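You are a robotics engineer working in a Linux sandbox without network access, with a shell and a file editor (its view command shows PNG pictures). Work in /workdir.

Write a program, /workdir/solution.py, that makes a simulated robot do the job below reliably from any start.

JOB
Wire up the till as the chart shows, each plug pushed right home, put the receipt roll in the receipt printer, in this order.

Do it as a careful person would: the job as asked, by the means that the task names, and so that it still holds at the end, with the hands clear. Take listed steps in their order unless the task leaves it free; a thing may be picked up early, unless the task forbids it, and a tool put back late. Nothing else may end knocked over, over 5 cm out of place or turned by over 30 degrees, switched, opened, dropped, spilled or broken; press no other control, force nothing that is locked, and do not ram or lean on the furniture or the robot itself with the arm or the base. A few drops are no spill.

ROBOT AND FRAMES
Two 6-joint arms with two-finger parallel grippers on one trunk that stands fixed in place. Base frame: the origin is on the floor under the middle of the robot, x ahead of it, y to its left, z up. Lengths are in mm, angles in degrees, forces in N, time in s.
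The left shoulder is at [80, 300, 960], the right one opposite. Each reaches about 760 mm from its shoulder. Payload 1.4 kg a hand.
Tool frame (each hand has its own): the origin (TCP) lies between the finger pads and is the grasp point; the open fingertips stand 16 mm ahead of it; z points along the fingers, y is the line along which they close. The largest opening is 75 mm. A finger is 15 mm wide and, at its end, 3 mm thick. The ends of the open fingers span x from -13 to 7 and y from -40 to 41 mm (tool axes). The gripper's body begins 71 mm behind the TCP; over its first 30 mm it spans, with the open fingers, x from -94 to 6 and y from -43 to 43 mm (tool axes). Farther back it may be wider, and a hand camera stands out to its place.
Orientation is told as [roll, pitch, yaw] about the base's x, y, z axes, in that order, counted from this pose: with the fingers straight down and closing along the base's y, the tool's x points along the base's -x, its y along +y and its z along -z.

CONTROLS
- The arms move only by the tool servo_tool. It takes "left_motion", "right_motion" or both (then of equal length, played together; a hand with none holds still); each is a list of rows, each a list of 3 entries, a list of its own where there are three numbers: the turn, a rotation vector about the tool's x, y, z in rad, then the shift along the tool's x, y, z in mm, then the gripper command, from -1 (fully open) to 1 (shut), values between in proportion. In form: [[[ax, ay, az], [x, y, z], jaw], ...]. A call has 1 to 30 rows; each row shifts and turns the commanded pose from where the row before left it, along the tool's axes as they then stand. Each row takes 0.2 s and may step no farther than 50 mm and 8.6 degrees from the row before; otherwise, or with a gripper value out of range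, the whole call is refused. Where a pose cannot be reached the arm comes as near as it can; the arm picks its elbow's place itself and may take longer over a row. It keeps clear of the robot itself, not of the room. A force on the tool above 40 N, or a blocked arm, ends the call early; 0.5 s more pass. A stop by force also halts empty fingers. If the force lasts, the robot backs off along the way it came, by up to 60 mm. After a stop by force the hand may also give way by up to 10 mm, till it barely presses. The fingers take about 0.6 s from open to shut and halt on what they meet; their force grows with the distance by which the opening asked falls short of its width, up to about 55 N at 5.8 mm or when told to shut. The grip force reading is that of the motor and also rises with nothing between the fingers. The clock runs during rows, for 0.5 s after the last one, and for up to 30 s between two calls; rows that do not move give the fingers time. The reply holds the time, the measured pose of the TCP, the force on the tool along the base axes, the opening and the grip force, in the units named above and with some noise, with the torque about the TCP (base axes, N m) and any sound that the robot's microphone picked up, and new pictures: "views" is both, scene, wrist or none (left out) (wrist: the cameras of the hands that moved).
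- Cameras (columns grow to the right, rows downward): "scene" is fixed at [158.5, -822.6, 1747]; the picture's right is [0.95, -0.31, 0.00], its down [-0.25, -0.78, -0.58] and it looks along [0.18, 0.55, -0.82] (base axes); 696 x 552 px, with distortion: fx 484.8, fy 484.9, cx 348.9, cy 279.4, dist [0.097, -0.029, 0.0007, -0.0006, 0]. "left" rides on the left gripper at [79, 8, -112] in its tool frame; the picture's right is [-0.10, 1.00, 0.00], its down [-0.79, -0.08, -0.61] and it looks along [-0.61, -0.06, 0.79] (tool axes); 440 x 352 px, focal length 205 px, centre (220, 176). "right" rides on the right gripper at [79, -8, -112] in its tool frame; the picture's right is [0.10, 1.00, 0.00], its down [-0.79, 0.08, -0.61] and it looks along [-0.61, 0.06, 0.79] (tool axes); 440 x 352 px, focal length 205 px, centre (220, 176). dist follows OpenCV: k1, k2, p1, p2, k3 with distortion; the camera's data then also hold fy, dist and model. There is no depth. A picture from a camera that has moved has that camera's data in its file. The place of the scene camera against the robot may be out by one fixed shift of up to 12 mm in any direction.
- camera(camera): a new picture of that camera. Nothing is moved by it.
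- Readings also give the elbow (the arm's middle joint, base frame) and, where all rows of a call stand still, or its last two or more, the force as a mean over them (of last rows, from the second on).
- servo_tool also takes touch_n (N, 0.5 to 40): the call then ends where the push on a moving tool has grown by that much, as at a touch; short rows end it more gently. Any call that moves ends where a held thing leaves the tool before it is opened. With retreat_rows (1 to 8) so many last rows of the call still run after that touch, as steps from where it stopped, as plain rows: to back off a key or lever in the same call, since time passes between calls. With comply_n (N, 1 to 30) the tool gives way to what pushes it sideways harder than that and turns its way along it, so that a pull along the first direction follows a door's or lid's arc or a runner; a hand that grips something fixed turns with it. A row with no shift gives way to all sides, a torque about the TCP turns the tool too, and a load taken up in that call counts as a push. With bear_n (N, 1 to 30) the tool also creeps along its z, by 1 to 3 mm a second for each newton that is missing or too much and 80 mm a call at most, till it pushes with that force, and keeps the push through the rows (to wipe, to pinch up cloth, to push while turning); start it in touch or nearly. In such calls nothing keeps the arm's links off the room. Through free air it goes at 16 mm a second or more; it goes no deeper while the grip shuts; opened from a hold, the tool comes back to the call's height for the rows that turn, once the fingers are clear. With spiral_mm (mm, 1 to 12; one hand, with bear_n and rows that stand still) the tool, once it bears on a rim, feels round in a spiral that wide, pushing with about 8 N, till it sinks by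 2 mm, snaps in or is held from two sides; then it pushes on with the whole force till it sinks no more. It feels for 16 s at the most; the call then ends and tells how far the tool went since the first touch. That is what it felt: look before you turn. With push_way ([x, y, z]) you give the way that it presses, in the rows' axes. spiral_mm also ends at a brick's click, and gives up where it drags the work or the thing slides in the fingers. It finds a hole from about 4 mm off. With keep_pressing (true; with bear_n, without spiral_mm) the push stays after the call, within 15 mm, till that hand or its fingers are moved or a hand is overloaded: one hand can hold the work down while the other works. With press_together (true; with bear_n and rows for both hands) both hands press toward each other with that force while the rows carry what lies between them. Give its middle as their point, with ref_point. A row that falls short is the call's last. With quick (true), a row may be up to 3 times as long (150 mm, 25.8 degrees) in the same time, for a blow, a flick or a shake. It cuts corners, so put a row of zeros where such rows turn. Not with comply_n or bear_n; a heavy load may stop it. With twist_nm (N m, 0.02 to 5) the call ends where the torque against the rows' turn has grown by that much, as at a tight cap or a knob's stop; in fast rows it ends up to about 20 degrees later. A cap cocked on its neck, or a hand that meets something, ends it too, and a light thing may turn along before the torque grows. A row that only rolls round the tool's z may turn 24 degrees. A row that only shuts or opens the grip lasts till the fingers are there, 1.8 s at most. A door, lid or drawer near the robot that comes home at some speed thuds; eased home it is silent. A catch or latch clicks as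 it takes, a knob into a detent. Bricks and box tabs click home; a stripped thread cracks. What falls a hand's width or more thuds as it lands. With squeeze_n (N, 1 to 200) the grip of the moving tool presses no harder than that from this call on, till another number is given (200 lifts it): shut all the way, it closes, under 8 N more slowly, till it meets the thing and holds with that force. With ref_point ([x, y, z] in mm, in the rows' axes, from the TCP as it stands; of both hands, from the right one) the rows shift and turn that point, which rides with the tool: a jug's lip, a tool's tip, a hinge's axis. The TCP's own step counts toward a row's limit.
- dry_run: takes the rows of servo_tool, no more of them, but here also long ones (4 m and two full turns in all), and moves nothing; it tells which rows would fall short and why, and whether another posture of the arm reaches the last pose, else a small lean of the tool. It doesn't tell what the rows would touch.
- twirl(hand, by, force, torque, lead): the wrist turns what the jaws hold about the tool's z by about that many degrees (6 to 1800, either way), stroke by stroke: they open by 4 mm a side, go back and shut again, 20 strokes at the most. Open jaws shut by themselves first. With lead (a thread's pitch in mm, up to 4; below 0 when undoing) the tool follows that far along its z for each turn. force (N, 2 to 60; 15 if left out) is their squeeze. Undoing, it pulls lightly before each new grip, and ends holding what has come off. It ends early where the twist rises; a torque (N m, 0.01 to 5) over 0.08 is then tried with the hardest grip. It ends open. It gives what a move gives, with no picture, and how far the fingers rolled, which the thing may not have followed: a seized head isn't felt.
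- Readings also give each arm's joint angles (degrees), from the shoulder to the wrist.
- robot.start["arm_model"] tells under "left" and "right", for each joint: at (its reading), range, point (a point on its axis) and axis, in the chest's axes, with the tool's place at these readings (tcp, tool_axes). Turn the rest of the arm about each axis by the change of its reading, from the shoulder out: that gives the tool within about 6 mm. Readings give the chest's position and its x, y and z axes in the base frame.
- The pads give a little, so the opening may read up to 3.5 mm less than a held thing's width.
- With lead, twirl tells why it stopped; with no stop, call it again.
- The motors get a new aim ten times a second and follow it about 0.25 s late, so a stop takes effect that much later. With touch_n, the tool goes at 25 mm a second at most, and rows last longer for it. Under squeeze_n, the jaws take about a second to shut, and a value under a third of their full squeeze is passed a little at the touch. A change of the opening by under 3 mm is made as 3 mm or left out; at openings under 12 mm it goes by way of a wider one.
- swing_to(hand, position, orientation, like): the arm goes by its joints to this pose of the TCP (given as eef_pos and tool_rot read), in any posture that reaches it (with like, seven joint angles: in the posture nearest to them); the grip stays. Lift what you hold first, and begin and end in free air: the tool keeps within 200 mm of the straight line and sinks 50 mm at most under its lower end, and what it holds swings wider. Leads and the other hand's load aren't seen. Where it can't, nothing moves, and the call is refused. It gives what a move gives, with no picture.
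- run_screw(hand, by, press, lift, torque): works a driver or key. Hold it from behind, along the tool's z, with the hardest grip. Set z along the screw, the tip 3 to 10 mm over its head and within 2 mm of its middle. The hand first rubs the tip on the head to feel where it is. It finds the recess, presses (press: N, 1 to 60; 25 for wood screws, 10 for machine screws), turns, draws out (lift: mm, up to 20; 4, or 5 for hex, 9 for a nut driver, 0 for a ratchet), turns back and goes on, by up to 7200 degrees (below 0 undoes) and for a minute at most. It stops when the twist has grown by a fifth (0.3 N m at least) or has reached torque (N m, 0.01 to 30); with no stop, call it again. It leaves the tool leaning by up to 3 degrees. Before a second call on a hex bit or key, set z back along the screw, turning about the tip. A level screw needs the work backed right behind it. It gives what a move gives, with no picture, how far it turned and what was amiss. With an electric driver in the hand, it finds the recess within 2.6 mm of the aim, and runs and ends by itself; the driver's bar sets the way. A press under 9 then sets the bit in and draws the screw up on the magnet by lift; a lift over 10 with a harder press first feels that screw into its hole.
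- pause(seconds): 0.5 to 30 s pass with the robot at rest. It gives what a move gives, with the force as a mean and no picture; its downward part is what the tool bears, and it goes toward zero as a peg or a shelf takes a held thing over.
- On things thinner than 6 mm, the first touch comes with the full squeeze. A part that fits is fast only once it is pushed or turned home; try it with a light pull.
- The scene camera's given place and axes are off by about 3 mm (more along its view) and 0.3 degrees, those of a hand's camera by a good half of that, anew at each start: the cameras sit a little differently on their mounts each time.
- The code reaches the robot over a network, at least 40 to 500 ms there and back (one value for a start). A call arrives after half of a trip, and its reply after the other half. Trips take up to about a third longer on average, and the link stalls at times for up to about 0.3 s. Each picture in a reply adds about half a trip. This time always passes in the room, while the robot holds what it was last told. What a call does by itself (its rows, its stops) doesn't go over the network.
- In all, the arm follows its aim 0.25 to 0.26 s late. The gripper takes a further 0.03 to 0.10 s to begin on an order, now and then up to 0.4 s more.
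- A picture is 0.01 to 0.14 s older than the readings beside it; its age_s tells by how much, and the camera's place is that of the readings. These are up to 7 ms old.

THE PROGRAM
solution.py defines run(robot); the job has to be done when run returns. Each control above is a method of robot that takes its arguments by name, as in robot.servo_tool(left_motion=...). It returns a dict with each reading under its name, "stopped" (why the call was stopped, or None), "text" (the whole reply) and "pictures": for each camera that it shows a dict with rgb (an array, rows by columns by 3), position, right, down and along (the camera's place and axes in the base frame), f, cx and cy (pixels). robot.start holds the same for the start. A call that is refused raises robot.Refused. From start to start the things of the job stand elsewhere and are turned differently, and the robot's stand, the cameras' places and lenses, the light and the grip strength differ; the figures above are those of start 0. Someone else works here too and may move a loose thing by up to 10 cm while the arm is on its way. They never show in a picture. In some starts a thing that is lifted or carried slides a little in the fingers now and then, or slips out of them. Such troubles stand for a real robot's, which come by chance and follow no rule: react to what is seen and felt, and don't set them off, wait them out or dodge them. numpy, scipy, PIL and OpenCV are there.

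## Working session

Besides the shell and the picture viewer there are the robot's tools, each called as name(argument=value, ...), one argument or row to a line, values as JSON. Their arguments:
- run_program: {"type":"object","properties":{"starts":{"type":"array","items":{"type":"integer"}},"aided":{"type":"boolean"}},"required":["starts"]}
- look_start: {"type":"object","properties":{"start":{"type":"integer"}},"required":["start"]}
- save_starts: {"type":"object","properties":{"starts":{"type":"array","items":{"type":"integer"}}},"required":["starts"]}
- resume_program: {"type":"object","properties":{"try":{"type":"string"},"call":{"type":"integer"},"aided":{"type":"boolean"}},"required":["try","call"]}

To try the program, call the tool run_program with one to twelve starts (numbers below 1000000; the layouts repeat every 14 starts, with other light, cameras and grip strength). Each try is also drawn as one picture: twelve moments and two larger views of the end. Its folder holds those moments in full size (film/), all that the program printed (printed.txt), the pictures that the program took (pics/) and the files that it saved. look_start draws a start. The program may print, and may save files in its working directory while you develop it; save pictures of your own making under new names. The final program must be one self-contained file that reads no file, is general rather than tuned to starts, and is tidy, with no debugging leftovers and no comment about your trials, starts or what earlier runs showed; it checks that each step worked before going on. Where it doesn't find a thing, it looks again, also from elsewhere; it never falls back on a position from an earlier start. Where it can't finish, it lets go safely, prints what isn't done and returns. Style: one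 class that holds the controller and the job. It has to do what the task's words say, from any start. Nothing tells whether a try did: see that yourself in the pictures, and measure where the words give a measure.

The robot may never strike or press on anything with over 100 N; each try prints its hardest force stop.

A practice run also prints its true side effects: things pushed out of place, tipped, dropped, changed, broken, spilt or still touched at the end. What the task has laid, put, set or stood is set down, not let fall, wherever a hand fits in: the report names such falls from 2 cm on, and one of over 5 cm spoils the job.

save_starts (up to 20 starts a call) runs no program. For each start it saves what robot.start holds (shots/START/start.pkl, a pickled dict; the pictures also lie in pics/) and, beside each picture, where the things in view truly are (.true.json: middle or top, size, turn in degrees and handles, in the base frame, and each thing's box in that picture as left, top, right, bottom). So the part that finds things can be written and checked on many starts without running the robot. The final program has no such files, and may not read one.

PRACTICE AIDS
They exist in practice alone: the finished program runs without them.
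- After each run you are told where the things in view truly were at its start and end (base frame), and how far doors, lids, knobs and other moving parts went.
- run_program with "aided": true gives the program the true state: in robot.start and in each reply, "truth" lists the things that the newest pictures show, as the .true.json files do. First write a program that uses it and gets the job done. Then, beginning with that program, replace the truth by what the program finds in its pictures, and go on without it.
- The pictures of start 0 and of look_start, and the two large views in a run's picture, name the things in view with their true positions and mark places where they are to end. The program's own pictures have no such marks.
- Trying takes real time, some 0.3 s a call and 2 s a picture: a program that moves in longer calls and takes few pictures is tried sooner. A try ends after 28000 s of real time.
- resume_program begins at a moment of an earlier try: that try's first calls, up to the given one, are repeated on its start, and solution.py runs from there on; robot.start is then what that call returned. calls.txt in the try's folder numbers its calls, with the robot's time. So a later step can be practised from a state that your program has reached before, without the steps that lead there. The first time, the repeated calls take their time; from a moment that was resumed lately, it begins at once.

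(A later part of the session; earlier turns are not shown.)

```bash
cd /workdir && cat src/e_core.py
```

```text
# ---------------------------------------------------------------- the robot and its job

JOINTS = [0, 1, 3, 4, 5, 6]  # the readings that belong to real joints
SLACK = np.array([0.3, 1.05, 0.9, 0.85, 0.7, 0.68])  # degrees a joint trails its aim, through friction
STIFFNESS = np.array([80.0, 80.0, 80.0, 10.0, 10.0, 10.0])  # N m per rad
SPARE = np.array([[6, 6, 22, 6, 6, 6], [6, 6, 10, 6, 6, 6]])  # degrees that a planned posture keeps from the joints' limits
SIDE_PLAY = 1.5  # mm by which the hand swings on unread when an arm that reaches sideways pushes ahead
STILL = 4  # rows that let an arm come to rest
AHEAD, DOWN = np.array([1.0, 0, 0]), np.array([0, 0, -1.0])

ORDER = ["yellow", "white", "red", "green", "blue"]  # it keeps each low socket free of hanging leads until it has its plug
# The pushes that drive a plug home, in N: ever harder, and to one side or another to free it where it binds.
PUSHES = np.array([(8, 0, 0), (15, 0, 0), (21, 0, 0), (25, 0, -2), (28, 0, -4), (29, 0, 3), (30, 3, -1), (31, -3, -1)], float)
PUSHING_ELBOW, PICKING_ELBOW = 45, 44  # degrees that the elbow has to stay bent for a push, and for a grip
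HANGING = 340.0  # the height of the top of a lead whose other end just clears the table
INSPECTIONS = (0, 25), (25, 25), (-25, 25), (45, 25), (-45, 40), (-30, 50), (-60, 40)  # yaw and tilt to look at a plug
HOME_WITHIN, CLEAR_GAP = 1.7, 3.5  # mm that a plug may seem to stand out: when it is home, and when its lead pulls it askew
PATIENCE = 15  # setbacks at one step before it is given up

# How the hand is turned against a thing, how much wider the fingers stand than it, and where on it they land.
Grip = namedtuple("Grip", "tilt lean skew room slide lift")

# Ways to hold a plug for a socket, as (tilt, lean, slide). A later group serves where the arm can use none before it:
# a very steep one for a socket close to the trunk, leaning ones for a socket far to the side.
HOLDS = [[*product((43, 48.5, 35), [0], (-3, -7, -10, 1)), (27, 0, -10), (27, 0, -13), (20, 0, -13)],
         [(14, 0, -15)],
         [*product((48.5, 55), (30, -30), (-3, -7))]]
BY_THE_CORD = -45  # the slide of a grip on the cord behind a plug


class Setback(Exception):
    """A step did not work."""


def loose_plug(colour, pose, share, fresh):
    """The record of a plug on the table: share tells how well it was seen, fresh that nothing has moved since."""
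    return SimpleNamespace(kind=colour, pose=pose, share=share, fresh=fresh, socket=None, home=False)


def is_plain(grip):
    return abs(grip.lean) < 5


def fellow(socket):
    """The socket at the other end of this one's lead."""
    return next(name for name in SOCKETS if name != socket and SOCKETS[name][0] == SOCKETS[socket][0])


def twists(socket):
    """Whether a lead that comes down from this socket is apt to turn its other plug on its side."""
    return socket.startswith("till") and SOCKETS[socket][0] != "white"


def tool_reading(reply, name):
    return frame(reply[name + "_eef_pos"], euler(*reply[name + "_tool_rot"]) @ FINGERS_DOWN)


class TillJob:
    def __init__(self, robot):
        self.robot, self.reply = robot, robot.start
        self.pops = 0  # how often a plug was heard to come out unmeant, since they were last checked
        self.arms = [self.make_arm(name, first) for name, first in (("left", 6), ("right", 21))]
        self.take(robot.start)
        for arm in self.arms:
            arm.aim = arm.rest = arm.joints
        self.rough = self.till = np.eye(4)  # the till in the base frame: first guess and best estimate
        self.errors, self.fixes, self.fit = np.zeros(len(ERROR_SPREAD)), [], None
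        self.order, self.plugs, self.roll, self.roll_loaded = list(ORDER), [], None, False
        self.setbacks, self.boldness, self.dice = Counter(), 0, np.random.default_rng(0)
        self.litter = {kind: np.zeros(TABLE_GRID.shape[:2], np.float32) for kind in (*PAINT, "felt")}
        self.litter["edge"] = (TABLE_GRID[..., 0] < TABLE_FRONT + 2).astype(np.float32)  # a finger would catch on it

    def make_arm(self, name, first):
        start = self.robot.start
        model, chest = start["arm_model"][name], np.array(start["chest position"])
        axes, limits = np.array(model["axis"])[JOINTS], np.array(model["range"])[JOINTS].T
        limits[0, 2] = max(limits[0, 2], 10)  # the elbow is never quite stretched
        arm = SimpleNamespace(
            name=name, side=1 if name == "left" else -1, axes=axes / np.linalg.norm(axes, axis=1)[:, None],
            points=np.array(model["point"])[JOINTS] + chest, zero=np.array(model["at"])[JOINTS],
            limits=limits, tool=frame(model["tcp"] + chest, Rotation.from_matrix(np.transpose(model["tool_axes"])).as_matrix()),
            joints=np.array(start[name + "_joint angles"])[JOINTS],
            errors=slice(first, first + 15), travel=0.0, opening=FULL_OPENING, width=FULL_OPENING, held=None,
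            table=np.array([-0.2, 0.15]), ready=False, parked=False)
        arm.mount = inverse(tool_reading(start, name)) @ make_view(start["pictures"][name]).pose
        return arm

    def other(self, arm):
        return self.arms[arm is self.arms[0]]

    # ------------------------------------------------------------ where the hands truly are

    def model(self, arm, joints, drift=0):
        """The hand's and its camera's pose, and how the camera's changes with the errors and the joints."""
        offsets, stand, mount = np.split(self.errors[arm.errors], [6, 9])
        tool, jacobian = forward(arm, joints + offsets + drift)
        hand = inverse(self.till) @ shifted(tool, stand)
        camera = hand @ nudged(arm.mount, mount)

        def at_camera(axes, pivot):
            change = np.kron(np.eye(2), axes)
            change[:3, 3:] = np.radians(np.cross(axes.T, camera[:3, 3] - pivot)).T
            return change

        by_joints = at_camera(self.till[:3, :3].T, hand[:3, 3]) @ jacobian
        by_errors = np.zeros((6, len(self.errors)))
        by_errors[:, :6] = -at_camera(self.till[:3, :3].T, 0)
        by_errors[:, arm.errors] = np.hstack([by_joints, -by_errors[:, :3], np.kron(np.eye(2), hand[:3, :3])])
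        return hand, camera, by_errors, by_joints

    def likeness(self, arm, joints, travel):
        """Covariance of the joints' leftover error in this posture with that at each fix."""
        apart = np.linalg.norm([fix.joints - joints for fix in self.fixes], axis=1)
        since = np.abs([fix.travel - travel for fix in self.fixes])
        return ([fix.arm is arm for fix in self.fixes]
                * (DRIFT ** 2 * np.exp(-(apart / 50) ** 2 / 2) + PLAY ** 2 * np.exp(-since / 15)))

    def calibrate(self):
        """Fit the till's place and the arms' errors to all camera poses measured so far."""
        self.fixes = self.fixes[-120:]
        likeness = np.kron([self.likeness(fix.arm, fix.joints, fix.travel) for fix in self.fixes], np.ones((6, 6)))
        for _ in range(3 if len(self.fixes) < 12 else 1):
            _, cameras, by_errors, by_joints = zip(*(self.model(fix.arm, fix.joints) for fix in self.fixes))
            misses = np.concatenate([difference(fix.pose, camera) for fix, camera in zip(self.fixes, cameras)])
            by_errors, by_joints = np.vstack(by_errors), np.vstack(by_joints)
            trust = np.linalg.inv((by_errors * ERROR_SPREAD ** 2) @ by_errors.T + likeness * (by_joints @ by_joints.T)
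                                  + block_diag(*(fix.noise for fix in self.fixes)))
            weights = trust @ (misses + by_errors @ self.errors)
            self.errors = ERROR_SPREAD ** 2 * (weights @ by_errors)
            self.till = nudged(self.rough, self.errors[:6])
        self.fit = SimpleNamespace(by_errors=by_errors, by_joints=by_joints, trust=trust, weights=weights)

    def drift(self, arm, joints):
        if not self.fixes:
            return np.zeros(6)
        travel = arm.travel + np.linalg.norm(joints - arm.joints)
        return np.repeat(self.likeness(arm, joints, travel), 6) * self.fit.weights @ self.fit.by_joints

    def hand(self, arm, joints=None):
        joints = arm.joints if joints is None else joints
        return self.model(arm, joints, self.drift(arm, joints))[0]

    def joints_for(self, arm, pose, near=None, spare=SPARE):
        """The joint readings at which the hand is truly at this pose, or None if it is out of reach."""
        offsets, stand, _ = np.split(self.errors[arm.errors], [6, 9])
        goal, (low, high) = shifted(self.till @ pose, -stand), arm.limits + np.multiply([[1], [-1]], spare)
        if near is None:
            wrist = carry(goal, [-43, 0, -240]) - arm.points[0]
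            near = np.clip([-arm.side * np.degrees(np.arctan2(wrist[1], wrist[0])), 25, 90, 30, 90, 0] - offsets, low, high)
        joints, miss = solve_joints(arm, goal, near + offsets, offsets + [np.minimum(low, near - 1), np.maximum(high, near + 1)])
        return None if miss > 0.5 else joints - offsets - self.drift(arm, joints - offsets)

    def look(self, arm):
        """Take a picture with a hand's camera; the sockets in it improve the calibration."""
        self.drive(arm, [], still=1, views="wrist")
        view = make_view(self.reply["pictures"][arm.name])
        view.hand, view.pose, by_errors, by_joints = self.model(arm, arm.joints, self.drift(arm, arm.joints))
        view.table = arm.table
        if arm.held and not arm.held.known:
            self.sight_held(view, arm.held)
        self.mask_gripper(view, arm)
        unmarked = view.free.copy()
        for thing in filter(None, self.plugs + [self.roll]):
            pose = view.pose @ thing.in_camera if thing is arm.held else thing.pose
            if carry(inverse(view.pose), pose[:3, 3])[2] > 60:
                for part in parts_of(thing.kind):
                    cover(view.free, project(view, carry(pose, part)), 1 if thing is arm.held else 2)
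        covariance = ((by_errors * ERROR_SPREAD ** 2) @ by_errors.T + (DRIFT ** 2 + PLAY ** 2) * by_joints @ by_joints.T
                      + spread(0.3, 0.3, 0.3, 0.1, 0.1, 0.1))
        if self.fixes:
            shared = ((by_errors * ERROR_SPREAD ** 2) @ self.fit.by_errors.T
                      + by_joints @ self.fit.by_joints.T * np.repeat(self.likeness(arm, arm.joints, arm.travel), 6))
            covariance -= shared @ self.fit.trust @ shared.T
        view.marks, pose, noise = track(view, covariance)
        if view.marks:
            self.fixes.append(SimpleNamespace(arm=arm, joints=arm.joints, travel=arm.travel,
                                              pose=pose, noise=noise, marks=view.marks))
            self.calibrate()
            view.hand, view.pose, _, _ = self.model(arm, arm.joints, self.drift(arm, arm.joints))
        view.free, view.mount = unmarked, inverse(view.hand) @ view.pose
        hue = table_hue(view)
        view.table = arm.table = arm.table if hue is None else hue
        return view

    @staticmethod
    def sight_held(view, thing):
        """Measure how a thing sits in the fingers, as the median of its last three sightings."""
        view.free[GRIPPER_ROW:] = 0
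        loose = spread(4, 2, 4, 0.5, 0.5, 0.5) if thing.kind == "roll" else spread(1, 3, 3, 0.5, 5, 0.5)
        gripped = view.pose @ thing.gripped
        fit = best_fit(fit_outline(view, gripped @ frame(shift), thing.kind, loose, (6, 3, 2, 1.5), TINT_AT_SOCKETS)
                       for shift in ((0, 0, 0), (0, -3, 0), (0, 3, 0), (0, 0, -4), (0, 0, 4)))
        if fit.share > 0.4:
            thing.sightings.append(difference(inverse(gripped) @ fit.pose, np.eye(4)))
        if thing.sightings:
            thing.in_camera = thing.gripped @ nudged(np.eye(4), np.median(thing.sightings[-3:], 0))

    @staticmethod
    def mask_gripper(view, arm):
        """Mask the fingers; a thing between them tells more closely where they are."""
        view.free[GRIPPER_ROW:] = 0
        middle, margin = ((arm.mount @ arm.held.in_camera)[1, 3], 2) if arm.held else (0, 5)
        for finger in finger_corners(arm.width):
            cover(view.free, project(view, finger + [0, middle, 0], arm.mount), margin)

    def in_hand(self, arm):
        """The pose of the held thing in the tool frame."""
        return nudged(arm.mount, self.errors[arm.errors][9:]) @ arm.held.in_camera

    # ------------------------------------------------------------ moving

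    def take(self, reply):
        """Note the readings of a reply."""
        self.reply = reply
        self.pops += "heard: pop" in reply["text"]
        for arm in self.arms:
            rounded = np.array(reply[arm.name + "_joint angles"])[JOINTS]
            joints = solve_joints(arm, tool_reading(reply, arm.name), rounded)[0]
            arm.travel += max(0.0, np.linalg.norm(joints - arm.joints) - 0.15)
            arm.joints, arm.width = joints, reply[arm.name + "_width"]

    def drive(self, arm, aims, still=STILL, **options):
        """Lead the joints' aims through these values; False if the robot stopped on the way."""
        jaw, rows, aims = 1 - 2 * arm.opening / FULL_OPENING, [], list(aims) or [arm.aim]
        pose = forward(arm, arm.aim)[0]
        for aim in aims + aims[-1:] * (still - 1):
            for step in between(pose, forward(arm, aim)[0], 45, 8):
                move, pose = inverse(pose) @ step, step
                rows.append([turn_vector(move[:3, :3]).tolist(), move[:3, 3].tolist(), jaw])
        arm.aim = aims[-1]
        for first in range(0, len(rows), 30):
            try:
                self.take(self.robot.servo_tool(**{arm.name + "_motion": rows[first:first + 30]}, **options))
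            except self.robot.Refused as refusal:
                arm.aim = arm.joints
                raise Setback(f"a move was refused ({refusal})") from refusal
            if self.reply["stopped"] or "commanded pose" in self.reply["text"] or "out of reach" in self.reply["text"]:
                self.restart_aim(arm)
                break
        if arm.held and arm.width < arm.held.width - 4:
            raise Setback(f"the {arm.held.kind} slipped out of the fingers")
        return arm.aim is aims[-1]

    def restart_aim(self, arm):
        """After a call that ended early, make the arm's aim the pose where it stands."""
        ending = self.reply
        if "commanded pose" not in ending["text"]:
            with suppress(self.robot.Refused):
                self.take(self.robot.swing_to(hand=arm.name, position=ending[arm.name + "_eef_pos"],
                                              orientation=ending[arm.name + "_tool_rot"], like=ending[arm.name + "_joint angles"]))
        arm.aim, self.reply = arm.joints, ending

    def follow(self, arm, poses, pace=30.0):
        """Move the hand through these poses at pace mm a row, leading each joint by its slack.

        Where a joint lands short, its aim is taken to lie a little short too."""
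        pose, joints, lead, aims = self.hand(arm), arm.joints, np.clip(arm.aim - arm.joints, -SLACK, SLACK), []
        for goal in poses:
            for pose in between(pose, goal, pace, pace / 5):
                following = self.joints_for(arm, pose, joints, 1)
                if following is None or np.abs(following - joints).max() > 30:
                    raise Setback("a pose is out of reach")
                change, joints = following - joints, following
                lead = np.where(abs(change) > 0.03, np.sign(change) * SLACK, lead)
                aims.append(joints + lead)
        if not self.drive(arm, aims):
            raise Setback(f"the arm was stopped ({self.reply['stopped'] or 'out of reach'})")
        arm.aim = arm.aim - 0.3 * np.clip(joints - arm.joints, -2, 2) * (abs(change) > 0.2)

    def joint_step(self, arm, joints, step):
        """The change of the joints that nudges the hand by a small step."""
        jacobian = forward(arm, joints)[1]
        step = np.kron(np.eye(2), self.till[:3, :3]) @ step
        return np.linalg.solve(jacobian.T @ jacobian + 1e-3 * np.eye(6), jacobian.T @ step)

    def give(self, arm, joints, force, point):
        """How far each joint's aim has to lead for a force on a point of the tool frame."""
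        tool, jacobian = forward(arm, joints)
        force = self.till[:3, :3] @ force
        load = np.r_[np.degrees(force), np.cross(tool[:3, :3] @ point, force)]
        return np.degrees(load @ jacobian / 1000 / STIFFNESS)

    def stance(self, arm, goal, way):
        """The joints at a goal, and their change for each mm along way."""
        joints = self.joints_for(arm, goal, arm.joints, 1)
        if joints is None:
            raise Setback("a pose is out of reach")
        return joints, self.joint_step(arm, joints, np.r_[way, 0, 0, 0])

    def settle(self, arm, goal, way, within, tries, beyond=0.0, force=0.0):
        """Run up to a pose along way, again and again, until the hand lands within so many mm of it.

        Every joint arrives from the same side each time. With beyond, the run is aimed so much farther,
        to end in touch, and then leans on with the force; only the miss across the way counts."""
        for _ in range(tries):
            joints, advance = self.stance(arm, shifted(goal, way * beyond), way)
            lead, back = np.copysign(SLACK, advance), np.copysign(np.maximum(abs(advance) * (7 + 1.5 * beyond), 0.2), advance)
            aims = [joints - back - 1.3 * lead] * 2 + [joints - back + 0.3 * lead]
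            aims += [joints + lead - back * share for share in (0.75, 0.5, 0.25, 0, 0)]
            if force:
                lean = self.give(arm, joints, force * way, tip_of(arm.held.kind, self.in_hand(arm)))
                aims += [aims[-1] + lean / 2, aims[-1] + lean]
            if not self.drive(arm, aims):
                raise Setback(f"the arm was stopped ({self.reply['stopped'] or 'out of reach'})")
            miss = difference(goal, self.hand(arm))
            if beyond:
                miss = np.r_[miss[:3] - way * (miss[:3] @ way), 0, 0, 0]
            change = self.joint_step(arm, joints, miss)
            arm.aim = arm.aim - change / max(2, np.abs(change).max())
            if np.linalg.norm(miss) < within:
                return

    def press(self, arm, goal, force):
        """Push toward a pose with a pulse of this force, keeping the soft wrist straight."""
        size = np.linalg.norm(force)
        joints, advance = self.stance(arm, goal, force / size)
        ramp = np.r_[min(2.5, size / 4):size:4.5] / size
        lean = self.give(arm, joints, force, tip_of(arm.held.kind, self.in_hand(arm)))
        self.drive(arm, joints + np.copysign(SLACK, advance) + np.outer(np.r_[ramp, 1, 1, 1, ramp[::-1]], lean))

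    def set_jaws(self, arm, opening, **options):
        """Open or shut the fingers; a stop by force halts them, and then they are told again."""
        arm.opening = opening
        for _ in range(3):
            if self.drive(arm, [], still=6, **options):
                return

    # ------------------------------------------------------------ finding a way

    def obstacles(self, arm, with_roll=True):
        """Boxes round what this arm's hand has to keep clear of."""
        boxes = [box[:2] for box in DEVICES.values()] + BACKGROUND
        boxes += [SOCKETS[plug.socket][1] + np.array([(-42, -9, -7), (0, 9, 7)]) for plug in self.plugs if plug.socket]
        other = self.other(arm)
        bodies = [(carry(self.hand(other, other.rest), hand_balls(20)[:, :3]), 40)]
        if with_roll and self.roll and self.roll is not arm.held:
            bodies.append((carry(self.roll.pose, parts_of("roll")[0]), 1))
        return np.array(boxes + [(points.min(0) - margin, points.max(0) + margin) for points, margin in bodies])

    def clearances(self, arm, poses, opening, load=np.zeros((0, 3)), boxes=None):
        """The distance of the hand and its load from the obstacles, at each of these poses."""
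        balls = np.vstack([hand_balls(opening), np.c_[load, np.zeros(len(load))]])
        boxes = self.obstacles(arm) if boxes is None else boxes
        return np.array([ball_distance(pose, balls, boxes) for pose in poses])

    def reaches(self, arm, poses, joints=None, margin=25.0):
        """Whether the arm can pass through these poses, without a jump of its joints and with its links clear."""
        lows, highs = np.transpose([box[:2] for box in DEVICES.values()], (1, 0, 2))
        other, balls = self.other(arm), hand_balls(25)
        resting = skeleton(other, other.rest)[1].reshape(-1, 1, 1, 3)
        for pose in poses:
            before, joints = joints, self.joints_for(arm, pose, joints)
            if joints is None or (before is not None and np.abs(joints - before).max() > 30):
                return False
            tool, links = skeleton(arm, joints)
            if (box_distance(carry(pose @ inverse(tool), links[2])[:, None], lows, highs).min() < WRIST_RADIUS
                    or ball_distance(tool, balls, TRUNK) < 11 + margin / 2.5
                    or np.linalg.norm(links - resting, axis=-1).min() < ARMS_APART + margin):
                return False
        return True

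    def crossings(self, arm, start, goal):
        """Ways from one pose to another: straight, by way of an easy posture, and as the joints would go."""
        middle = (start[:3, 3] + goal[:3, 3]) / 2
        ways = [[start, goal], [start, frame(middle, hand_axes(self.bearing(arm, middle), 25)), goal]]
        ends = [self.joints_for(arm, start, arm.joints), self.joints_for(arm, goal)]
        if ends[0] is not None and ends[1] is not None:
            ways.append([start, *(self.hand(arm, joints) for joints in np.linspace(*ends, 7)[1:-1]), goal])
        return ways

    def travel(self, arm, goal, height=150.0, pull=(0, 0, 0)):
        """Take the hand to a pose by a short free way that crosses at about this height or more.

        pull shifts the top of the first rise, so that a lead in the hand stays slack."""
        start, opening = self.hand(arm), max(arm.width, arm.opening)
        load = carry(self.in_hand(arm), np.vstack(parts_of(arm.held.kind))) if arm.held else np.zeros((0, 3))
        ends = self.clearances(arm, [start, goal], opening, load)
        ways = []
        for rise, back, share in product((0, 45, 90, -25), (1000, -70, -130), (1, 0)[:1 + np.any(pull)]):
            up, over = (shifted(pose, [min(0, back - pose[0, 3]), 0, max(0, height + rise - pose[2, 3])])
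                        for pose in (shifted(start, np.multiply(pull, share)), goal))
            flat = [self.joints_for(arm, pose) is None for pose in (up, over)]  # at full stretch the hand cannot rise
            for crossing in self.crossings(arm, start if flat[0] else up, goal if flat[1] else over):
                stops = [start, *crossing, goal]
                way = [pose for a, b in zip(stops, stops[1:]) for pose in between(a, b, 30, 6)]
                ways.append((len(way) + 10 * (1 - share) + 25 * (rise < 0) + 8 * (len(crossing) > 3) + 60 * sum(flat), way))
        boxes, rated = self.obstacles(arm), []
        for length, way in sorted(ways, key=lambda item: item[0]):
            if rated and length > min(rated)[0]:
                break
            apart = np.linalg.norm([[pose[:3, 3] - end[:3, 3] for end in (start, goal)] for pose in way], axis=2)
            wanted = np.minimum((ends - 2 + 0.1 * apart).min(1), 18)
            lack = (wanted - self.clearances(arm, way, opening, load, boxes)).max()
            if lack < 10 and self.reaches(arm, way, arm.joints, 0):
                rated.append((length + 4 * max(lack, 0), len(rated), way))
        if not rated:
            if start[2, 3] < 230 and not arm.held:
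                self.follow(arm, [shifted(start, [-15, 0, 40])], 12)
            raise Setback("there is no free way")
        arm.parked = False
        self.follow(arm, min(rated)[2])

    def bearing(self, arm, point):
        """The direction of a point from the arm's shoulder."""
        way = point - carry(inverse(self.till), arm.points[0])
        return np.degrees(np.arctan2(way[1], way[0]))

    def park(self, arm):
        """Draw an arm back to its own side."""
        for out in (580, 460, 380, 320, 260):
            pose = inverse(self.till) @ frame((280, arm.side * out, TABLE_HEIGHT + 200), FINGERS_DOWN)
            joints = self.joints_for(arm, pose)
            if not arm.parked and joints is not None and self.clearances(arm, [pose], 20)[0] > 20:
                self.travel(arm, pose, 170)
                arm.parked, arm.rest = True, joints

    def turn_to(self, arm):
        """Make room for this arm to work; if the other cannot go back, keep clear of it where it is."""
        other = self.other(arm)
        try:
            self.park(other)
        except Setback:
            other.rest = other.joints
```

```bash
cd /workdir && sed -n 245,560p src/f_job.py
```

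```text
            roll, rolls, tilts = roll - np.copysign(90, roll), np.copysign([35, 145], roll), (0,)
        options = [(abs(grip.tilt - 20) / 10 + abs(grip.lean * np.cos(np.radians(grip.skew)) - 0.7 * roll) / 3
                    + abs((grip.skew + 90) % 180 - 90) / 5 + (22 - grip.room) / 5 + grip.lift / 2, grip)
                   for grip in map(Grip._make, product(tilts, (0, 10, -10, 18, -18, 26, -26, 34, -34),
                                                       (0, 20, -20, 180, 160, 200), (22, 12), (0,), (0, 0.55 * height)))]
        if not on_side(plug.pose):  # the cord may be in reach where the plug is not
            options += [(20 + abs(skew) / 5, Grip(tilt, 0, skew, 14, BY_THE_CORD, 0))
                        for tilt, skew in product((35, 50), (0, 20, -20))]
        ways = sorted(((arm_cost + cost, arm, grip) for arm_cost, arm in self.arms_for(plug.pose[:3, 3])
                       for cost, grip in islice(self.grips(plug, plug.pose, arm, options), 12)), key=lambda way: way[0])
        for place in self.free_places(plug, plug.pose)[:250] if ways else []:
            for roll, (_, arm, grip) in product(rolls, ways):
                if self.landing(arm, plug.kind, clamped(grip_pose(plug.kind, plug.pose, grip), plug.pose), place, roll) is not None:
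                    plan = self.plan_grip(plug, place, socket)
                    if plan and (self.boldness or is_plain(plan[2])):
                        return arm, grip, place, roll
                    break

    # ------------------------------------------------------------ taking and laying down

    def lose(self, arm, plug):
        """Forget a plug that is not where it was, and look for it there."""
        self.plugs = [other for other in self.plugs if other is not plug]
        self.unload(arm)
        self.look_at(plug.pose[:3, 3])
        raise Setback(f"a {plug.kind} plug is not where it was")

    def close_in(self, arm, plug, grip):
        """Bring the open fingers round a plug on the table, looking as they come nearer."""
        def above(height):
            return shifted(grip_pose(plug.kind, plug.pose, grip), [0, 0, height])

        self.travel(arm, self.hover(above(0)), 130)
        fit = fit_lying(self.look(arm), plug.pose, plug.kind, (0, 30, -30), ((0, 0), (6, 0), (-6, 0), (0, 6), (0, -6)), 16)
        if fit.share < 0.45:
            self.lose(arm, plug)
        planned, plug.pose, plug.fresh = plug.pose, fit.pose, True
        if distance(fit.pose, planned) > 12 or (fit.pose[:3, 0] @ planned[:3, 0] < 0.96):
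            raise Setback(f"a {plug.kind} plug has moved")
        if abs(roll_of(fit.pose) - roll_of(planned)) % 165 > 15 or abs(fit.pose[2, 0] - planned[2, 0]) > 0.15:
            raise Setback(f"a {plug.kind} plug lies tipped")
        for _ in range(2):
            self.follow(arm, [above(28)], 15)
            self.settle(arm, above(20), DOWN, 3, 2)
            fit = fit_outline(self.look(arm), plug.pose, plug.kind, spread(1.5, 2, 1.5, 0.5, 0.5, 2), (6, 3, 2, 1.5))
            if fit.share < 0.15:
                self.lose(arm, plug)
            if fit.share > 0.4:
                plug.pose = fit.pose
            self.settle(arm, above(0), DOWN, 1.8, 3, beyond=2.5 * (is_loose(plug.pose) and not grip.lift))
            if self.hand(arm)[2, 3] < above(4.5)[2, 3]:
                return
        if not is_plain(grip):
            plug.fresh = False
            raise Setback(f"a finger landed on a {plug.kind} plug")

    def pick(self, arm, plug, grip, squarely=True):
        """Grip a plug, gently at first: the fingers' opening tells whether they have it alone, and by which faces."""
        self.turn_to(arm)
        arm.opening = girth(plug.kind, plug.pose)[0] + grip.room
        self.close_in(arm, plug, grip)
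        self.set_jaws(arm, 0, squeeze_n=12)
        width, height = breadth(plug.kind, clamped(self.hand(arm), plug.pose)), girth(plug.kind, plug.pose)[1]
        if arm.width < (width + 1.5 if squarely else np.hypot(width, height) - 1.5):
            self.set_jaws(arm, 0, squeeze_n=200)
            if abs(arm.width + 1 - width) < 1:
                return self.note_grip(arm, plug)
            if abs(arm.width + 1 - height) < 0.7:
                plug.pose = lying(plug.kind, *plug.pose[:2, 3], heading(plug.pose), roll_of(plug.pose) + 90)
                raise Setback(f"a {plug.kind} plug lies on another face than it seemed to")
            if not squarely and (grip.slide == BY_THE_CORD or arm.width > min(width, height) - 2):
                return self.note_grip(arm, plug)
        elif is_loose(plug.pose) and not grip.lift:  # a cord may lie unseen beside it
            self.litter["felt"][np.linalg.norm(TABLE_GRID - plug.pose[:3, 3], axis=-1) < 22] = 1
        plug.fresh = False
        raise Setback(f"the fingers missed a {plug.kind} plug")

    def note_grip(self, arm, thing):
        thing.gripped = inverse(nudged(arm.mount, self.errors[arm.errors][9:])) @ clamped(self.hand(arm), thing.pose)
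        arm.held, thing.in_camera, thing.width = thing, thing.gripped, arm.width
        thing.sightings, thing.known, thing.cant, thing.home = [], False, 0, False
        self.litter["felt"][:] = 0
        for plug in self.plugs:
            plug.fresh = False

    def slack_pull(self, arm):
        """The shift toward its other end that keeps the held plug's lead slack as it is lifted."""
        anchor = self.anchor(arm.held)
        way = np.zeros(3) if anchor is None else (anchor - self.hand(arm)[:3, 3]) * [1, 1, 0]
        return way * max(0, 1 - 0.77 * LEAD_LENGTH / max(np.linalg.norm(way), 1))

    def lay_down(self, arm, places, roll):
        """Set the held plug down at the first of these places that the arm can reach, or else just as it is turned."""
        plug = arm.held
        below = self.hand(arm) @ self.in_hand(arm)
        below[0, 3] = np.clip(below[0, 3], TABLE_FRONT + 25, -60)
        for place, roll in [(place, roll) for place in places] + [(below, 0)]:
            hand = self.landing(arm, plug.kind, self.in_hand(arm), place, roll)
            if hand is not None:
                self.travel(arm, shifted(hand, [0, 0, 22]), 45, self.slack_pull(arm))
                self.follow(arm, [shifted(hand, DOWN)], 8)
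                return self.let_go(arm)
        raise Setback(f"there is no place for a {plug.kind} plug")

    def let_go(self, arm, room=14):
        """Open the fingers a little and draw the hand away, backward and, as far as the arm reaches, up."""
        thing, hand = arm.held, self.hand(arm)
        if thing and thing.kind != "roll" and not thing.socket:
            thing.pose = hand @ self.in_hand(arm)
        arm.held = None
        self.set_jaws(arm, min(FULL_OPENING, max(arm.opening, arm.width + room)))
        back = shifted(hand, [0, 0, 8] - 25 * hand[:3, 2])
        for way in [back, shifted(back, [0, 0, 30])], [back], [shifted(hand, [-30, 0, 12])]:
            if self.joints_for(arm, way[-1], arm.joints, 2) is not None:
                return self.follow(arm, way, 12)

    def shift(self, plugs, socket):
        """Move one of these plugs to where it can be taken better; False if there is no way to."""
        for plug in plugs:
            plan = self.plan_shift(plug, socket)
            if plan and not self.review(plug):
                arm, grip, place, roll = plan
                self.pick(arm, plug, grip, squarely=False)
                self.lay_down(arm, [place] + self.free_places(plug, place)[:60], roll)
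            if plan:
                return True
        return False

    def rake(self, plug):
        """Drag a plug that lies close under a device's face out to the open table; False if that cannot be done."""
        tips = np.array([min(plug.pose[0, 3] + 14, -8), plug.pose[1, 3], 1])
        for (_, arm), lean, tilt, side in product(self.arms_for(tips), (30, 38), (20, 35, 0), self.dice.permutation([1, -1])):
            axes = hand_axes(-90 * side, tilt, lean * side)
            hand = frame(tips - axes @ FINGER[1], axes)
            way = [shifted(hand, step) for step in ((-30, 0, 60), (0, 0, 20), (0, 0, 0), (-55, 0, 0), (-55, 0, 45))]
            if self.clearances(arm, way, 0).min() > 2 and self.reaches(arm, way):
                self.turn_to(arm)
                arm.opening, plug.fresh = 0, False
                self.travel(arm, way[0], 130)
                self.look(arm)
                self.follow(arm, way[1:2], 12)
                self.settle(arm, way[1], DOWN, 2, 3)
                self.follow(arm, way[2:], 6)
                return True
        return False

    def laying_way(self, arm, socket, place):
        """The hand's poses that lift the held lead clear and lay it from this place toward a socket, or None.

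        A plug that could come to rest on its narrow side is toppled over its broad one, then dragged into line."""
        def holding(x, y, z, yaw, pitch):
            return frame((x, y, z), euler(0, pitch, yaw)) @ frame((72, 0, 0)) @ inverse(self.in_hand(arm))

        hand, y, side = self.hand(arm), place[1, 3], np.sign(heading(place))
        end, (_, width, height, _, _) = SOCKETS[socket][1][1] + side * 25, PLUG[arm.held.kind]
        for above, yaw, pitch, share in product((35, 10), -side * np.array([45, 20, 0, -25, -50]), (-20, -40), (0, 0.5, 1)):
            x = place[0, 3] + (50 + pitch - side * yaw) / 3  # a stiff cord carries its far end outward
            if height < width < 1.3 * height:
                foot = np.array([max(x, -150), y + side * 55])
                stops = [(*foot, HANGING + above), (*foot, HANGING), (*foot + euler(yaw=yaw)[:2, 0] * 60, 280),
                         (x + 20, y + 0.27 * (end - y), 235)]
            else:
                stops = [(x, y + side * 20, HANGING + above), (x, y + side * 20, HANGING), (x, y + 0.27 * (end - y), 250)]
            lifting = min(hand[1, 3] + share * (y - hand[1, 3]) / 2, 290)
            hands = [shifted(hand, [-10, 0, 100]),
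                     holding(np.clip(hand[0, 3], -170, -130), lifting, HANGING + above, share * yaw, pitch),
                     *(holding(*stop, yaw, pitch) for stop in stops),
                     holding(x, y + 0.65 * (end - y), 165, yaw, pitch / 2), holding(x / 2 - 75, end, 100, yaw, 0)]
            way = [pose for a, b in zip([hand] + hands, hands) for pose in between(a, b, 40, 8)]
            if all(self.reaches(arm, [pose]) for pose in hands[2:0:-1]) and self.reaches(arm, way, arm.joints):
                clearances = self.clearances(arm, way, arm.width)
                if clearances[:3].min() > -2 and clearances[3:].min() > 12:
                    return hands

    def lay_out(self, arm, socket):
        """Lift a loose lead clear of the others and lay it so that its far end is easy to take next.

        The best side for that is the right, where no leads hang yet. Gives the socket for the held end:
        this one, unless the far end is much better off with the lead the other way round, or this way has failed."""
        plug, rated = arm.held, []
        far = loose_plug(plug.kind, None, 0.5, fresh=False)
        self.plugs = [other for other in self.plugs if other.kind != plug.kind or other is plug]
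        firsts = [socket] + [fellow(socket)] * (self.seat_cost(arm, fellow(socket), plug.kind, self.in_hand(arm)) is not None)
        for first, side, x, slack in product(firsts, (1, -1), (-135, -150, -110, -162, -185), (0, 50, 100)):
            place = lying(plug.kind, x, SOCKETS[first][1][1] + side * (325 + 0.55 * x - slack), side * 70)
            litter = sum(100 * self.litter_at(far, place, np.r_[-40:41:8], np.r_[-wide:wide + 1:3]) for wide in (21, 39))
            cost = x + 185 if twists(first) else abs(x + 135) / 8 + 5 * max(0, -170 - x)
            cost += 1.2 * slack + litter + 60 * self.under_loop(place[:3, 3]) + 150 * (side > 0)
            rated.append((cost + 110 * ((first != socket) != (self.setbacks[plug.kind] > 1)), first, side, place))
        for _, first, side, far.pose in sorted(rated, key=lambda item: item[0]):
            second = fellow(first) if self.in_reach(fellow(first)) else first
            way = self.plan_grip(far, far.pose, second) and self.laying_way(arm, first, far.pose)
            if way:
                self.plugs.append(far)
                arm.parked = False
                self.follow(arm, way[:3], 25)
                self.drive(arm, [], still=12)  # the lead stops swinging
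                self.follow(arm, way[3:], 18)
                if twists(first) or (self.setbacks[plug.kind] and plug.kind != "white"):
                    self.untwist(arm, first, side)
                return first
        return socket

    def untwist(self, arm, socket, side):
        """Stretch a lead that lies to this side, and roll it against its twist, so that its far plug falls flat."""
        for roll in (52, 45, 38, 30):
            pose = seated(socket, -40, (-60 * side, 35)) @ frame(axes=euler(-roll * side)) @ inverse(self.in_hand(arm))
            if self.reaches(arm, [pose]) and self.clearances(arm, [pose], arm.width)[0] > 12:
                with suppress(Setback):
                    return self.travel(arm, pose, pose[2, 3] - 10)

    # ------------------------------------------------------------ plugging in

    def nose(self, arm):
        """Where the tip of the held plug's nose is."""
        return tip_of(arm.held.kind, self.hand(arm) @ self.in_hand(arm))

    def seating(self, arm, socket, depth, offset=(0, 0)):
        """The hand's pose with the held plug's nose so deep in a socket."""
        play = -SIDE_PLAY * np.sin(np.radians(self.bearing(arm, SOCKETS[socket][1])))
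        return seated(socket, depth, np.add(offset, (play, 0)), arm.held.cant) @ inverse(self.in_hand(arm))

    def take_bearings(self, arm, socket, before, afresh):
        """Look from a pose before a socket; if no mark shows there, look from higher up as well.

        To begin afresh is to forget what was measured by one mark alone, and look from higher up first."""
        if afresh:
            self.fixes = [fix for fix in self.fixes if fix.marks > 1] or self.fixes
            self.calibrate()
        if afresh or not self.look(arm).marks:
            for aside in (0, -35, 35):
                with suppress(Setback):
                    self.travel(arm, self.seating(arm, socket, -55, (aside, 55)), 0)
                    if self.look(arm).marks > 1:
                        break
            self.travel(arm, before, 0)
            self.look(arm)

    def choose_cant(self, arm, socket):
        """Pitch the held plug against its socket as little as gives the hand room and reach to push it home."""
        for cant in (0, 2, -2, 4, -4):
            arm.held.cant = cant
            home = self.seating(arm, socket, None)
            if self.joints_for(arm, home, arm.joints) is not None and self.clearances(arm, [home], arm.width)[0] > 3.5:
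                return
        raise Setback(f"a {arm.held.kind} plug sits askew in the fingers")

    def plug_in(self, arm, socket):
        """Carry the held plug to a socket, line it up by sight and push it home."""
        plug, binds = arm.held, 0
        before = self.stand_off(arm, socket, self.in_hand(arm))
        if before is None:
            raise Setback(f"a {plug.kind} plug sits askew in the fingers")
        self.travel(arm, before, max(SOCKETS[socket][1][2] + 25, 95), self.slack_pull(arm))
        for misses, offset in enumerate([(0, 0.5)] * 3 + [(1.2, 1.5), (-1.2, -0.5), (-1.2, 1.5), (1.2, -0.5)]):
            self.take_bearings(arm, socket, before, afresh=misses == 2)
            self.settle(arm, self.seating(arm, socket, -10, (0, -2)), AHEAD, 3, 2)
            self.look(arm)
            self.choose_cant(arm, socket)
            self.settle(arm, self.seating(arm, socket, -4, offset), AHEAD, 2, 2)
            self.look(arm)
            self.settle(arm, self.seating(arm, socket, 0, offset), AHEAD, 1.3, 5, beyond=3.5, force=3)
            touch = self.nose(arm)[0]
            if self.push_home(arm, socket, offset):
                return
            if self.nose(arm)[0] < touch + 1.5:
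                ray = plug.gripped[:3, 3] / np.linalg.norm(plug.gripped[:3, 3])
                plug.gripped = shifted(plug.gripped, -0.7 * self.nose(arm)[0] * ray)
            else:
                binds += 1
            plug.known = False
            self.draw_back(arm)
            self.follow(arm, [before], 12)
            if binds == 2:
                break
        raise Setback(f"a {plug.kind} plug did not go into the {socket} socket")

    def push_home(self, arm, socket, offset=(0, 0)):
        """Push with growing force until the plug snaps in or sticks part way, and let go; False if it does not go in."""
        plug, first = arm.held, self.nose(arm)[0]
        for force in PUSHES:
            self.press(arm, self.seating(arm, socket, self.nose(arm)[0] + 2.5, offset), force)
            plug.home = self.reply["text"].rfind("snap") > self.reply["text"].rfind("pop")
            depth, *aside = self.nose(arm) - SOCKETS[socket][1]
            if plug.home:
                if self.reply["stopped"]:  # the hand has backed off, and may have taken the plug along
                    self.press(arm, self.seating(arm, socket, depth + 2.5, offset), PUSHES[1])
                break
            if np.hypot(*aside) > 4.5 or (force[0] > 20 and depth < first + 1.5):
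                return False
            if force[0] > 26 and depth > PLUG[plug.kind][4] + 5:
                break  # the fingers have met the device's face
        if not plug.home and depth < first + 4:
            return False
        plug.socket, plug.pose = socket, seated(socket)
        self.litter[plug.kind][:] = 0
        self.let_go(arm)
        return True

    def draw_back(self, arm):
        """Pull the held plug straight off the nearest socket, no harder than needed."""
        socket, pops = min(SOCKETS, key=lambda name: np.linalg.norm(SOCKETS[name][1] - self.nose(arm))), self.pops
        for force in (2, 5, 9, 14, 20, 26):
            depth, *aside = self.nose(arm) - SOCKETS[socket][1]
            if depth > -4 and np.hypot(*aside) < 25:
                self.press(arm, self.seating(arm, socket, depth - 6, aside if force == 2 else (0, 0.5)), -force * AHEAD)
        self.pops = pops
        if depth > -15 and np.hypot(*aside) < 25:
            self.follow(arm, [self.seating(arm, socket, -25, (0, 3))], 8)

    def inspect(self, plug, view):
        """How far a plug stands out of its socket in this view; infinite if it is not seen there."""
        home = seated(plug.socket)
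        fit = best_fit(fit_outline(view, shifted(home, -out * AHEAD), plug.kind, spread(2.5, 0.7, 0.5, 1, 1.5, 1.5), (4, 2.5, 1.5))
                       for out in (0, 4, 8))
        return home[0, 3] - fit.pose[0, 3] if fit.share > 0.4 else np.inf
```

```bash
cd /workdir && awk 'length>120 {print FILENAME":"FNR": "length}' src/*.py; grep -n "\.mount\b" src/*.py dev/dbg.py | grep -v "arm\.mount" | head; grep -n "covariance" src/d_plugs.py | head -20; cat dev/dbg.py | head -80
```

```text
src/a_model.py:71: 129
src/a_model.py:265: 121
src/a_model.py:284: 125
src/d_plugs.py:179: 130
src/d_plugs.py:189: 125
src/d_plugs.py:199: 126
src/d_plugs.py:218: 131
src/e_core.py:6: 124
src/e_core.py:11: 123
src/e_core.py:13: 126
src/e_core.py:17: 124
src/e_core.py:81: 128
src/e_core.py:149: 124
src/e_core.py:150: 129
src/e_core.py:250: 131
src/e_core.py:297: 126
src/e_core.py:386: 124
src/f_job.py:38: 121
src/f_job.py:78: 123
src/f_job.py:249: 121
src/f_job.py:257: 132
src/f_job.py:278: 123
src/f_job.py:376: 126
src/f_job.py:400: 124
src/f_job.py:407: 122
src/f_job.py:427: 126
src/f_job.py:430: 121
src/f_job.py:523: 121
src/f_job.py:558: 131
src/f_job.py:590: 126
src/f_job.py:660: 125
src/f_job.py:813: 124
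src/f_job.py:843: 123
src/e_core.py:180:        view.free, view.mount = unmarked, inverse(view.hand) @ view.pose
11:# A thing's pose, the share of its outline that the picture bears out, and the pose's covariance.
12:Fit = namedtuple("Fit", "pose share covariance")
131:def fit_outline(view, guess, thing, covariance, reaches, tints=TINT):
132:    """Lay a thing's outline on the picture, from a guess with this covariance in the thing's own axes."""
134:    step, trust = np.zeros(6), np.linalg.inv(covariance)
147:            return Fit(guess, 0.0, covariance)
164:            covariance = np.linalg.inv(weighted @ slope + trust)
165:            step = step - covariance @ (weighted @ miss + trust @ step)
166:    return Fit(posed(step), np.mean(found & (abs(miss) < 0.67 * reaches[-1])), covariance)
185:    pose, share, covariance = max(fits, key=lambda item: item[0])[1]
189:    return Fit(frame(pose[:3, 3], euler(roll * (abs(roll) > flat_within), pitch * (abs(pitch) > 5), yaw)), share, covariance)

# ======================================================== development only
import pickle as _pk, time as _time, traceback as _tb
np.set_printoptions(precision=1,suppress=True,linewidth=220)
_LOG=[]; _F=open('dbg.txt','a',buffering=1); _N=[0]
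def _s(a):
    if isinstance(a,(float,np.floating)): return '%.2f'%a
    if isinstance(a,np.ndarray): return '['+' '.join('%.1f'%x for x in a.ravel())+']'
    return str(a)
def say(*a): print('%4d'%_N[0],*map(_s,a),file=_F)
class Rec:
    def __init__(s,robot): s._r=robot; s.start=robot.start; s.Refused=robot.Refused; _LOG.append(('start',{},robot.start))
    def __getattr__(s,n):
        def f(**k):
            r=getattr(s._r,n)(**k); _N[0]+=1; _LOG.append((n,k,{a:b for a,b in r.items() if a!='pictures'}))
            extra=[l for l in r['text'].split('\n') if not l.startswith(('left_','right_','chest','time','stops so far','picture','{','left joints','right joints','head'))]
            if extra and n!='camera': say('!!',extra)
            return r
        return f
def pose6(T): return np.r_[T[:3,3],Rotation.from_matrix(T[:3,:3]).as_euler('xyz',degrees=True)].round(1)
def hand6(T): return pose6(T@frame(axes=FINGERS_DOWN))
def p3(T): return '(%.0f %.0f %.0f / %.0f)'%(*T[:3,3],heading(T))
def dump(): _pk.dump(_LOG,open('log.pkl','wb'))
def wrap(name,before=None,after=None):
    old=getattr(TillJob,name)
    def f(self,*a,**k):
        x=before(self,*a,**k) if before else None; r=old(self,*a,**k)
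        if after: after(self,r,x,*a,**k)
        return r
    setattr(TillJob,name,f)
def _after_look(self,v,before,arm,*a,**k):
    h=arm.held
    say('  look',arm.name[0],'marks',v.marks,hand6(v.hand),'corr',difference(v.hand,before)[:3],*(('held',_best[0],pose6(frame(axes=hand_axes(0,47))@self.in_hand(arm))) if h else ()))
    _LOG.append(('view',dict(arm=arm.name,n=_N[0],pose=v.pose,hand=v.hand,mount=v.mount,marks=v.marks,joints=arm.joints,width=arm.width,travel=arm.travel,till=self.till,nominal=arm.mount,table=v.table,
        fix=(self.fixes[-1].pose,self.fixes[-1].noise) if v.marks else None,held=h and (h.kind,h.in_camera,h.gripped),plugs=[(p.kind,p.pose,p.socket) for p in self.plugs],roll=self.roll and self.roll.pose),self.reply))
wrap('look',lambda s,arm,*a,**k:s.hand(arm),_after_look)
wrap('drive',lambda s,arm,*a,**k:(arm.joints,arm.aim),lambda s,r,x,arm,aims,*a,**k:_LOG.append(('drive',dict(n=_N[0],arm=arm.name,q0=x[0],a0=x[1],q=arm.joints,a=arm.aim,rows=len(aims)),None)))
def p4(T): return p3(T)+('R%.0f'%roll_of(T) if abs(roll_of(T))>3 else '')+('P%.0f'%np.degrees(-T[2,0]) if abs(T[2,0])>.06 else '')
def g4(g): return '(t%g l%.0f k%g r%g s%g u%g)'%tuple(g)
wrap('note_table',None,lambda s,*a:say('  table',*['%s%s%.1f%s'%(p.kind[0],p4(p.pose),p.share,'' if p.fresh else '?') for p in s.plugs if not p.socket],'roll',s.roll and p3(s.roll.pose)))
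_cur=[None]
wrap('attempt',lambda s,name,*a:_cur.__setitem__(0,name))
wrap('plan_shift',None,lambda s,r,*a:say('SHIFT',r and p3(r[2]),r and r[3]))
wrap('laying_way',None,lambda s,r,x,arm,so,place:r and say('LAY',p3(place),pose6(r[2]@s.in_hand(arm)).round().astype(int).tolist()[2:]))
def _state(s): _pk.dump({k:v for k,v in vars(s).items() if k not in('robot','reply')},open('state_%d.pkl'%_N[0],'wb'))
wrap('recover',lambda s,why:(_state(s),say('SETBACK',_cur[0],':',why,[a.width for a in s.arms])))
wrap('pick',lambda s,arm,plug,grip,**k:say('WORK',_cur[0],':',arm.name[0],plug.kind,p4(plug.pose),g4(grip)),lambda s,r,x,arm,thing,grip,**k:say('  picked w',arm.width,'prior',pose6(frame(axes=hand_axes(0,47))@s.in_hand(arm))))
_sock=[None]
def _nose(s,arm): return s.nose(arm)-SOCKETS[_sock[0]][1]
wrap('push_home',lambda s,arm,socket,*a:(_sock.__setitem__(0,socket),say('  aligned',_nose(s,arm))),lambda s,r,x,arm,socket,*a:say('HOME' if r and [p for p in s.plugs if p.socket==socket and p.home] else 'STUCK MISSED' if r else 'MISSED',socket))
wrap('press',None,lambda s,r,x,arm,goal,force:say('  press',int(force[0]),_nose(s,arm)) if arm.held and _sock[0] else 0)
_fo=fit_outline; _best=[0]
def best_fit(fits):
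    r=max(fits,key=lambda f:f.share); _best[0]=r.share; return r
wrap('inspect',None,lambda s,r,x,plug,view:say('  out',plug.socket,r,_best[0]))
def run(robot):
    j=TillJob(Rec(robot)); t=_time.time()
    try: (experiment if 'experiment' in globals() else TillJob.run)(j)
    except BaseException: say(_tb.format_exc()); raise
    finally: say('END',j.reply['time'],'real %.0f'%(_time.time()-t),'cpu %.0f'%_time.process_time(),{k:int(v) for k,v in j.setbacks.items() if v>=1}); dump()
wrap('check_bay',None,lambda s,r,x:say('BAY ok',_best[0]))
wrap('take_roll',lambda s:say('WORK roll',p3(s.roll.pose)),lambda s,r,x:say('  picked w',r.width))
_print=print
def print(*a,**k):
    if k or not str(a[0]).startswith('Setback'): _print(*a,**k)
wrap('rake',lambda s,plug:say('RAKE',p4(plug.pose)))
wrap('reseat',lambda s,plug:say('!! reseat'))
```

```bash
cd /workdir && for r in runs/049_*; do echo "$r: $(grep -c Setback $r/printed.txt) $(grep Setback $r/printed.txt | tr '\n' ' ' | cut -c1-300)"; done; ls shots | head -30; cat dev/ed.py
```

```text
runs/049_start252: 0 
runs/049_start253: 0 
runs/049_start255: 0 
runs/049_start256: 0 
runs/049_start258: 0 
runs/049_start259: 0 
runs/049_start260: 0 
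runs/049_start261: 0 
runs/049_start262: 0 
runs/049_start263: 0 
runs/049_start264: 0 
runs/049_start265: 0 
0
1
10
11
12
13
14
15
16
17
18
19
2
20
21
22
23
24
25
26
27
28
29
3
30
31
32
33
4
5
"tiny editing helpers"
import re
class E:
    def __init__(s,p): s.p='/workdir/'+p; s.s=open(s.p).read()
    def __enter__(s): return s
    def __exit__(s,t,*a):
        if t is None: open(s.p,'w').write(s.s)
    def r(s,a,b,n=1):
        assert s.s.count(a)==n,(s.s.count(a),a); s.s=s.s.replace(a,b)
    def d(s,name,text):
        "replace a def (with its decorators) by text"
        m=re.search(r'^( *)(@staticmethod\n *)?def %s\('%name,s.s,re.M); assert m,name
        ind=len(m[1]); body=s.s.index('\n',m.end())
        e=re.compile(r'\n\n+(?= {0,%d}[^ \n])|\n*\Z'%ind).search(s.s,body)
        s.s=s.s[:m.start()]+text.strip('\n')+s.s[e.start():] if text else s.s[:m.start()]+s.s[e.end():]
```

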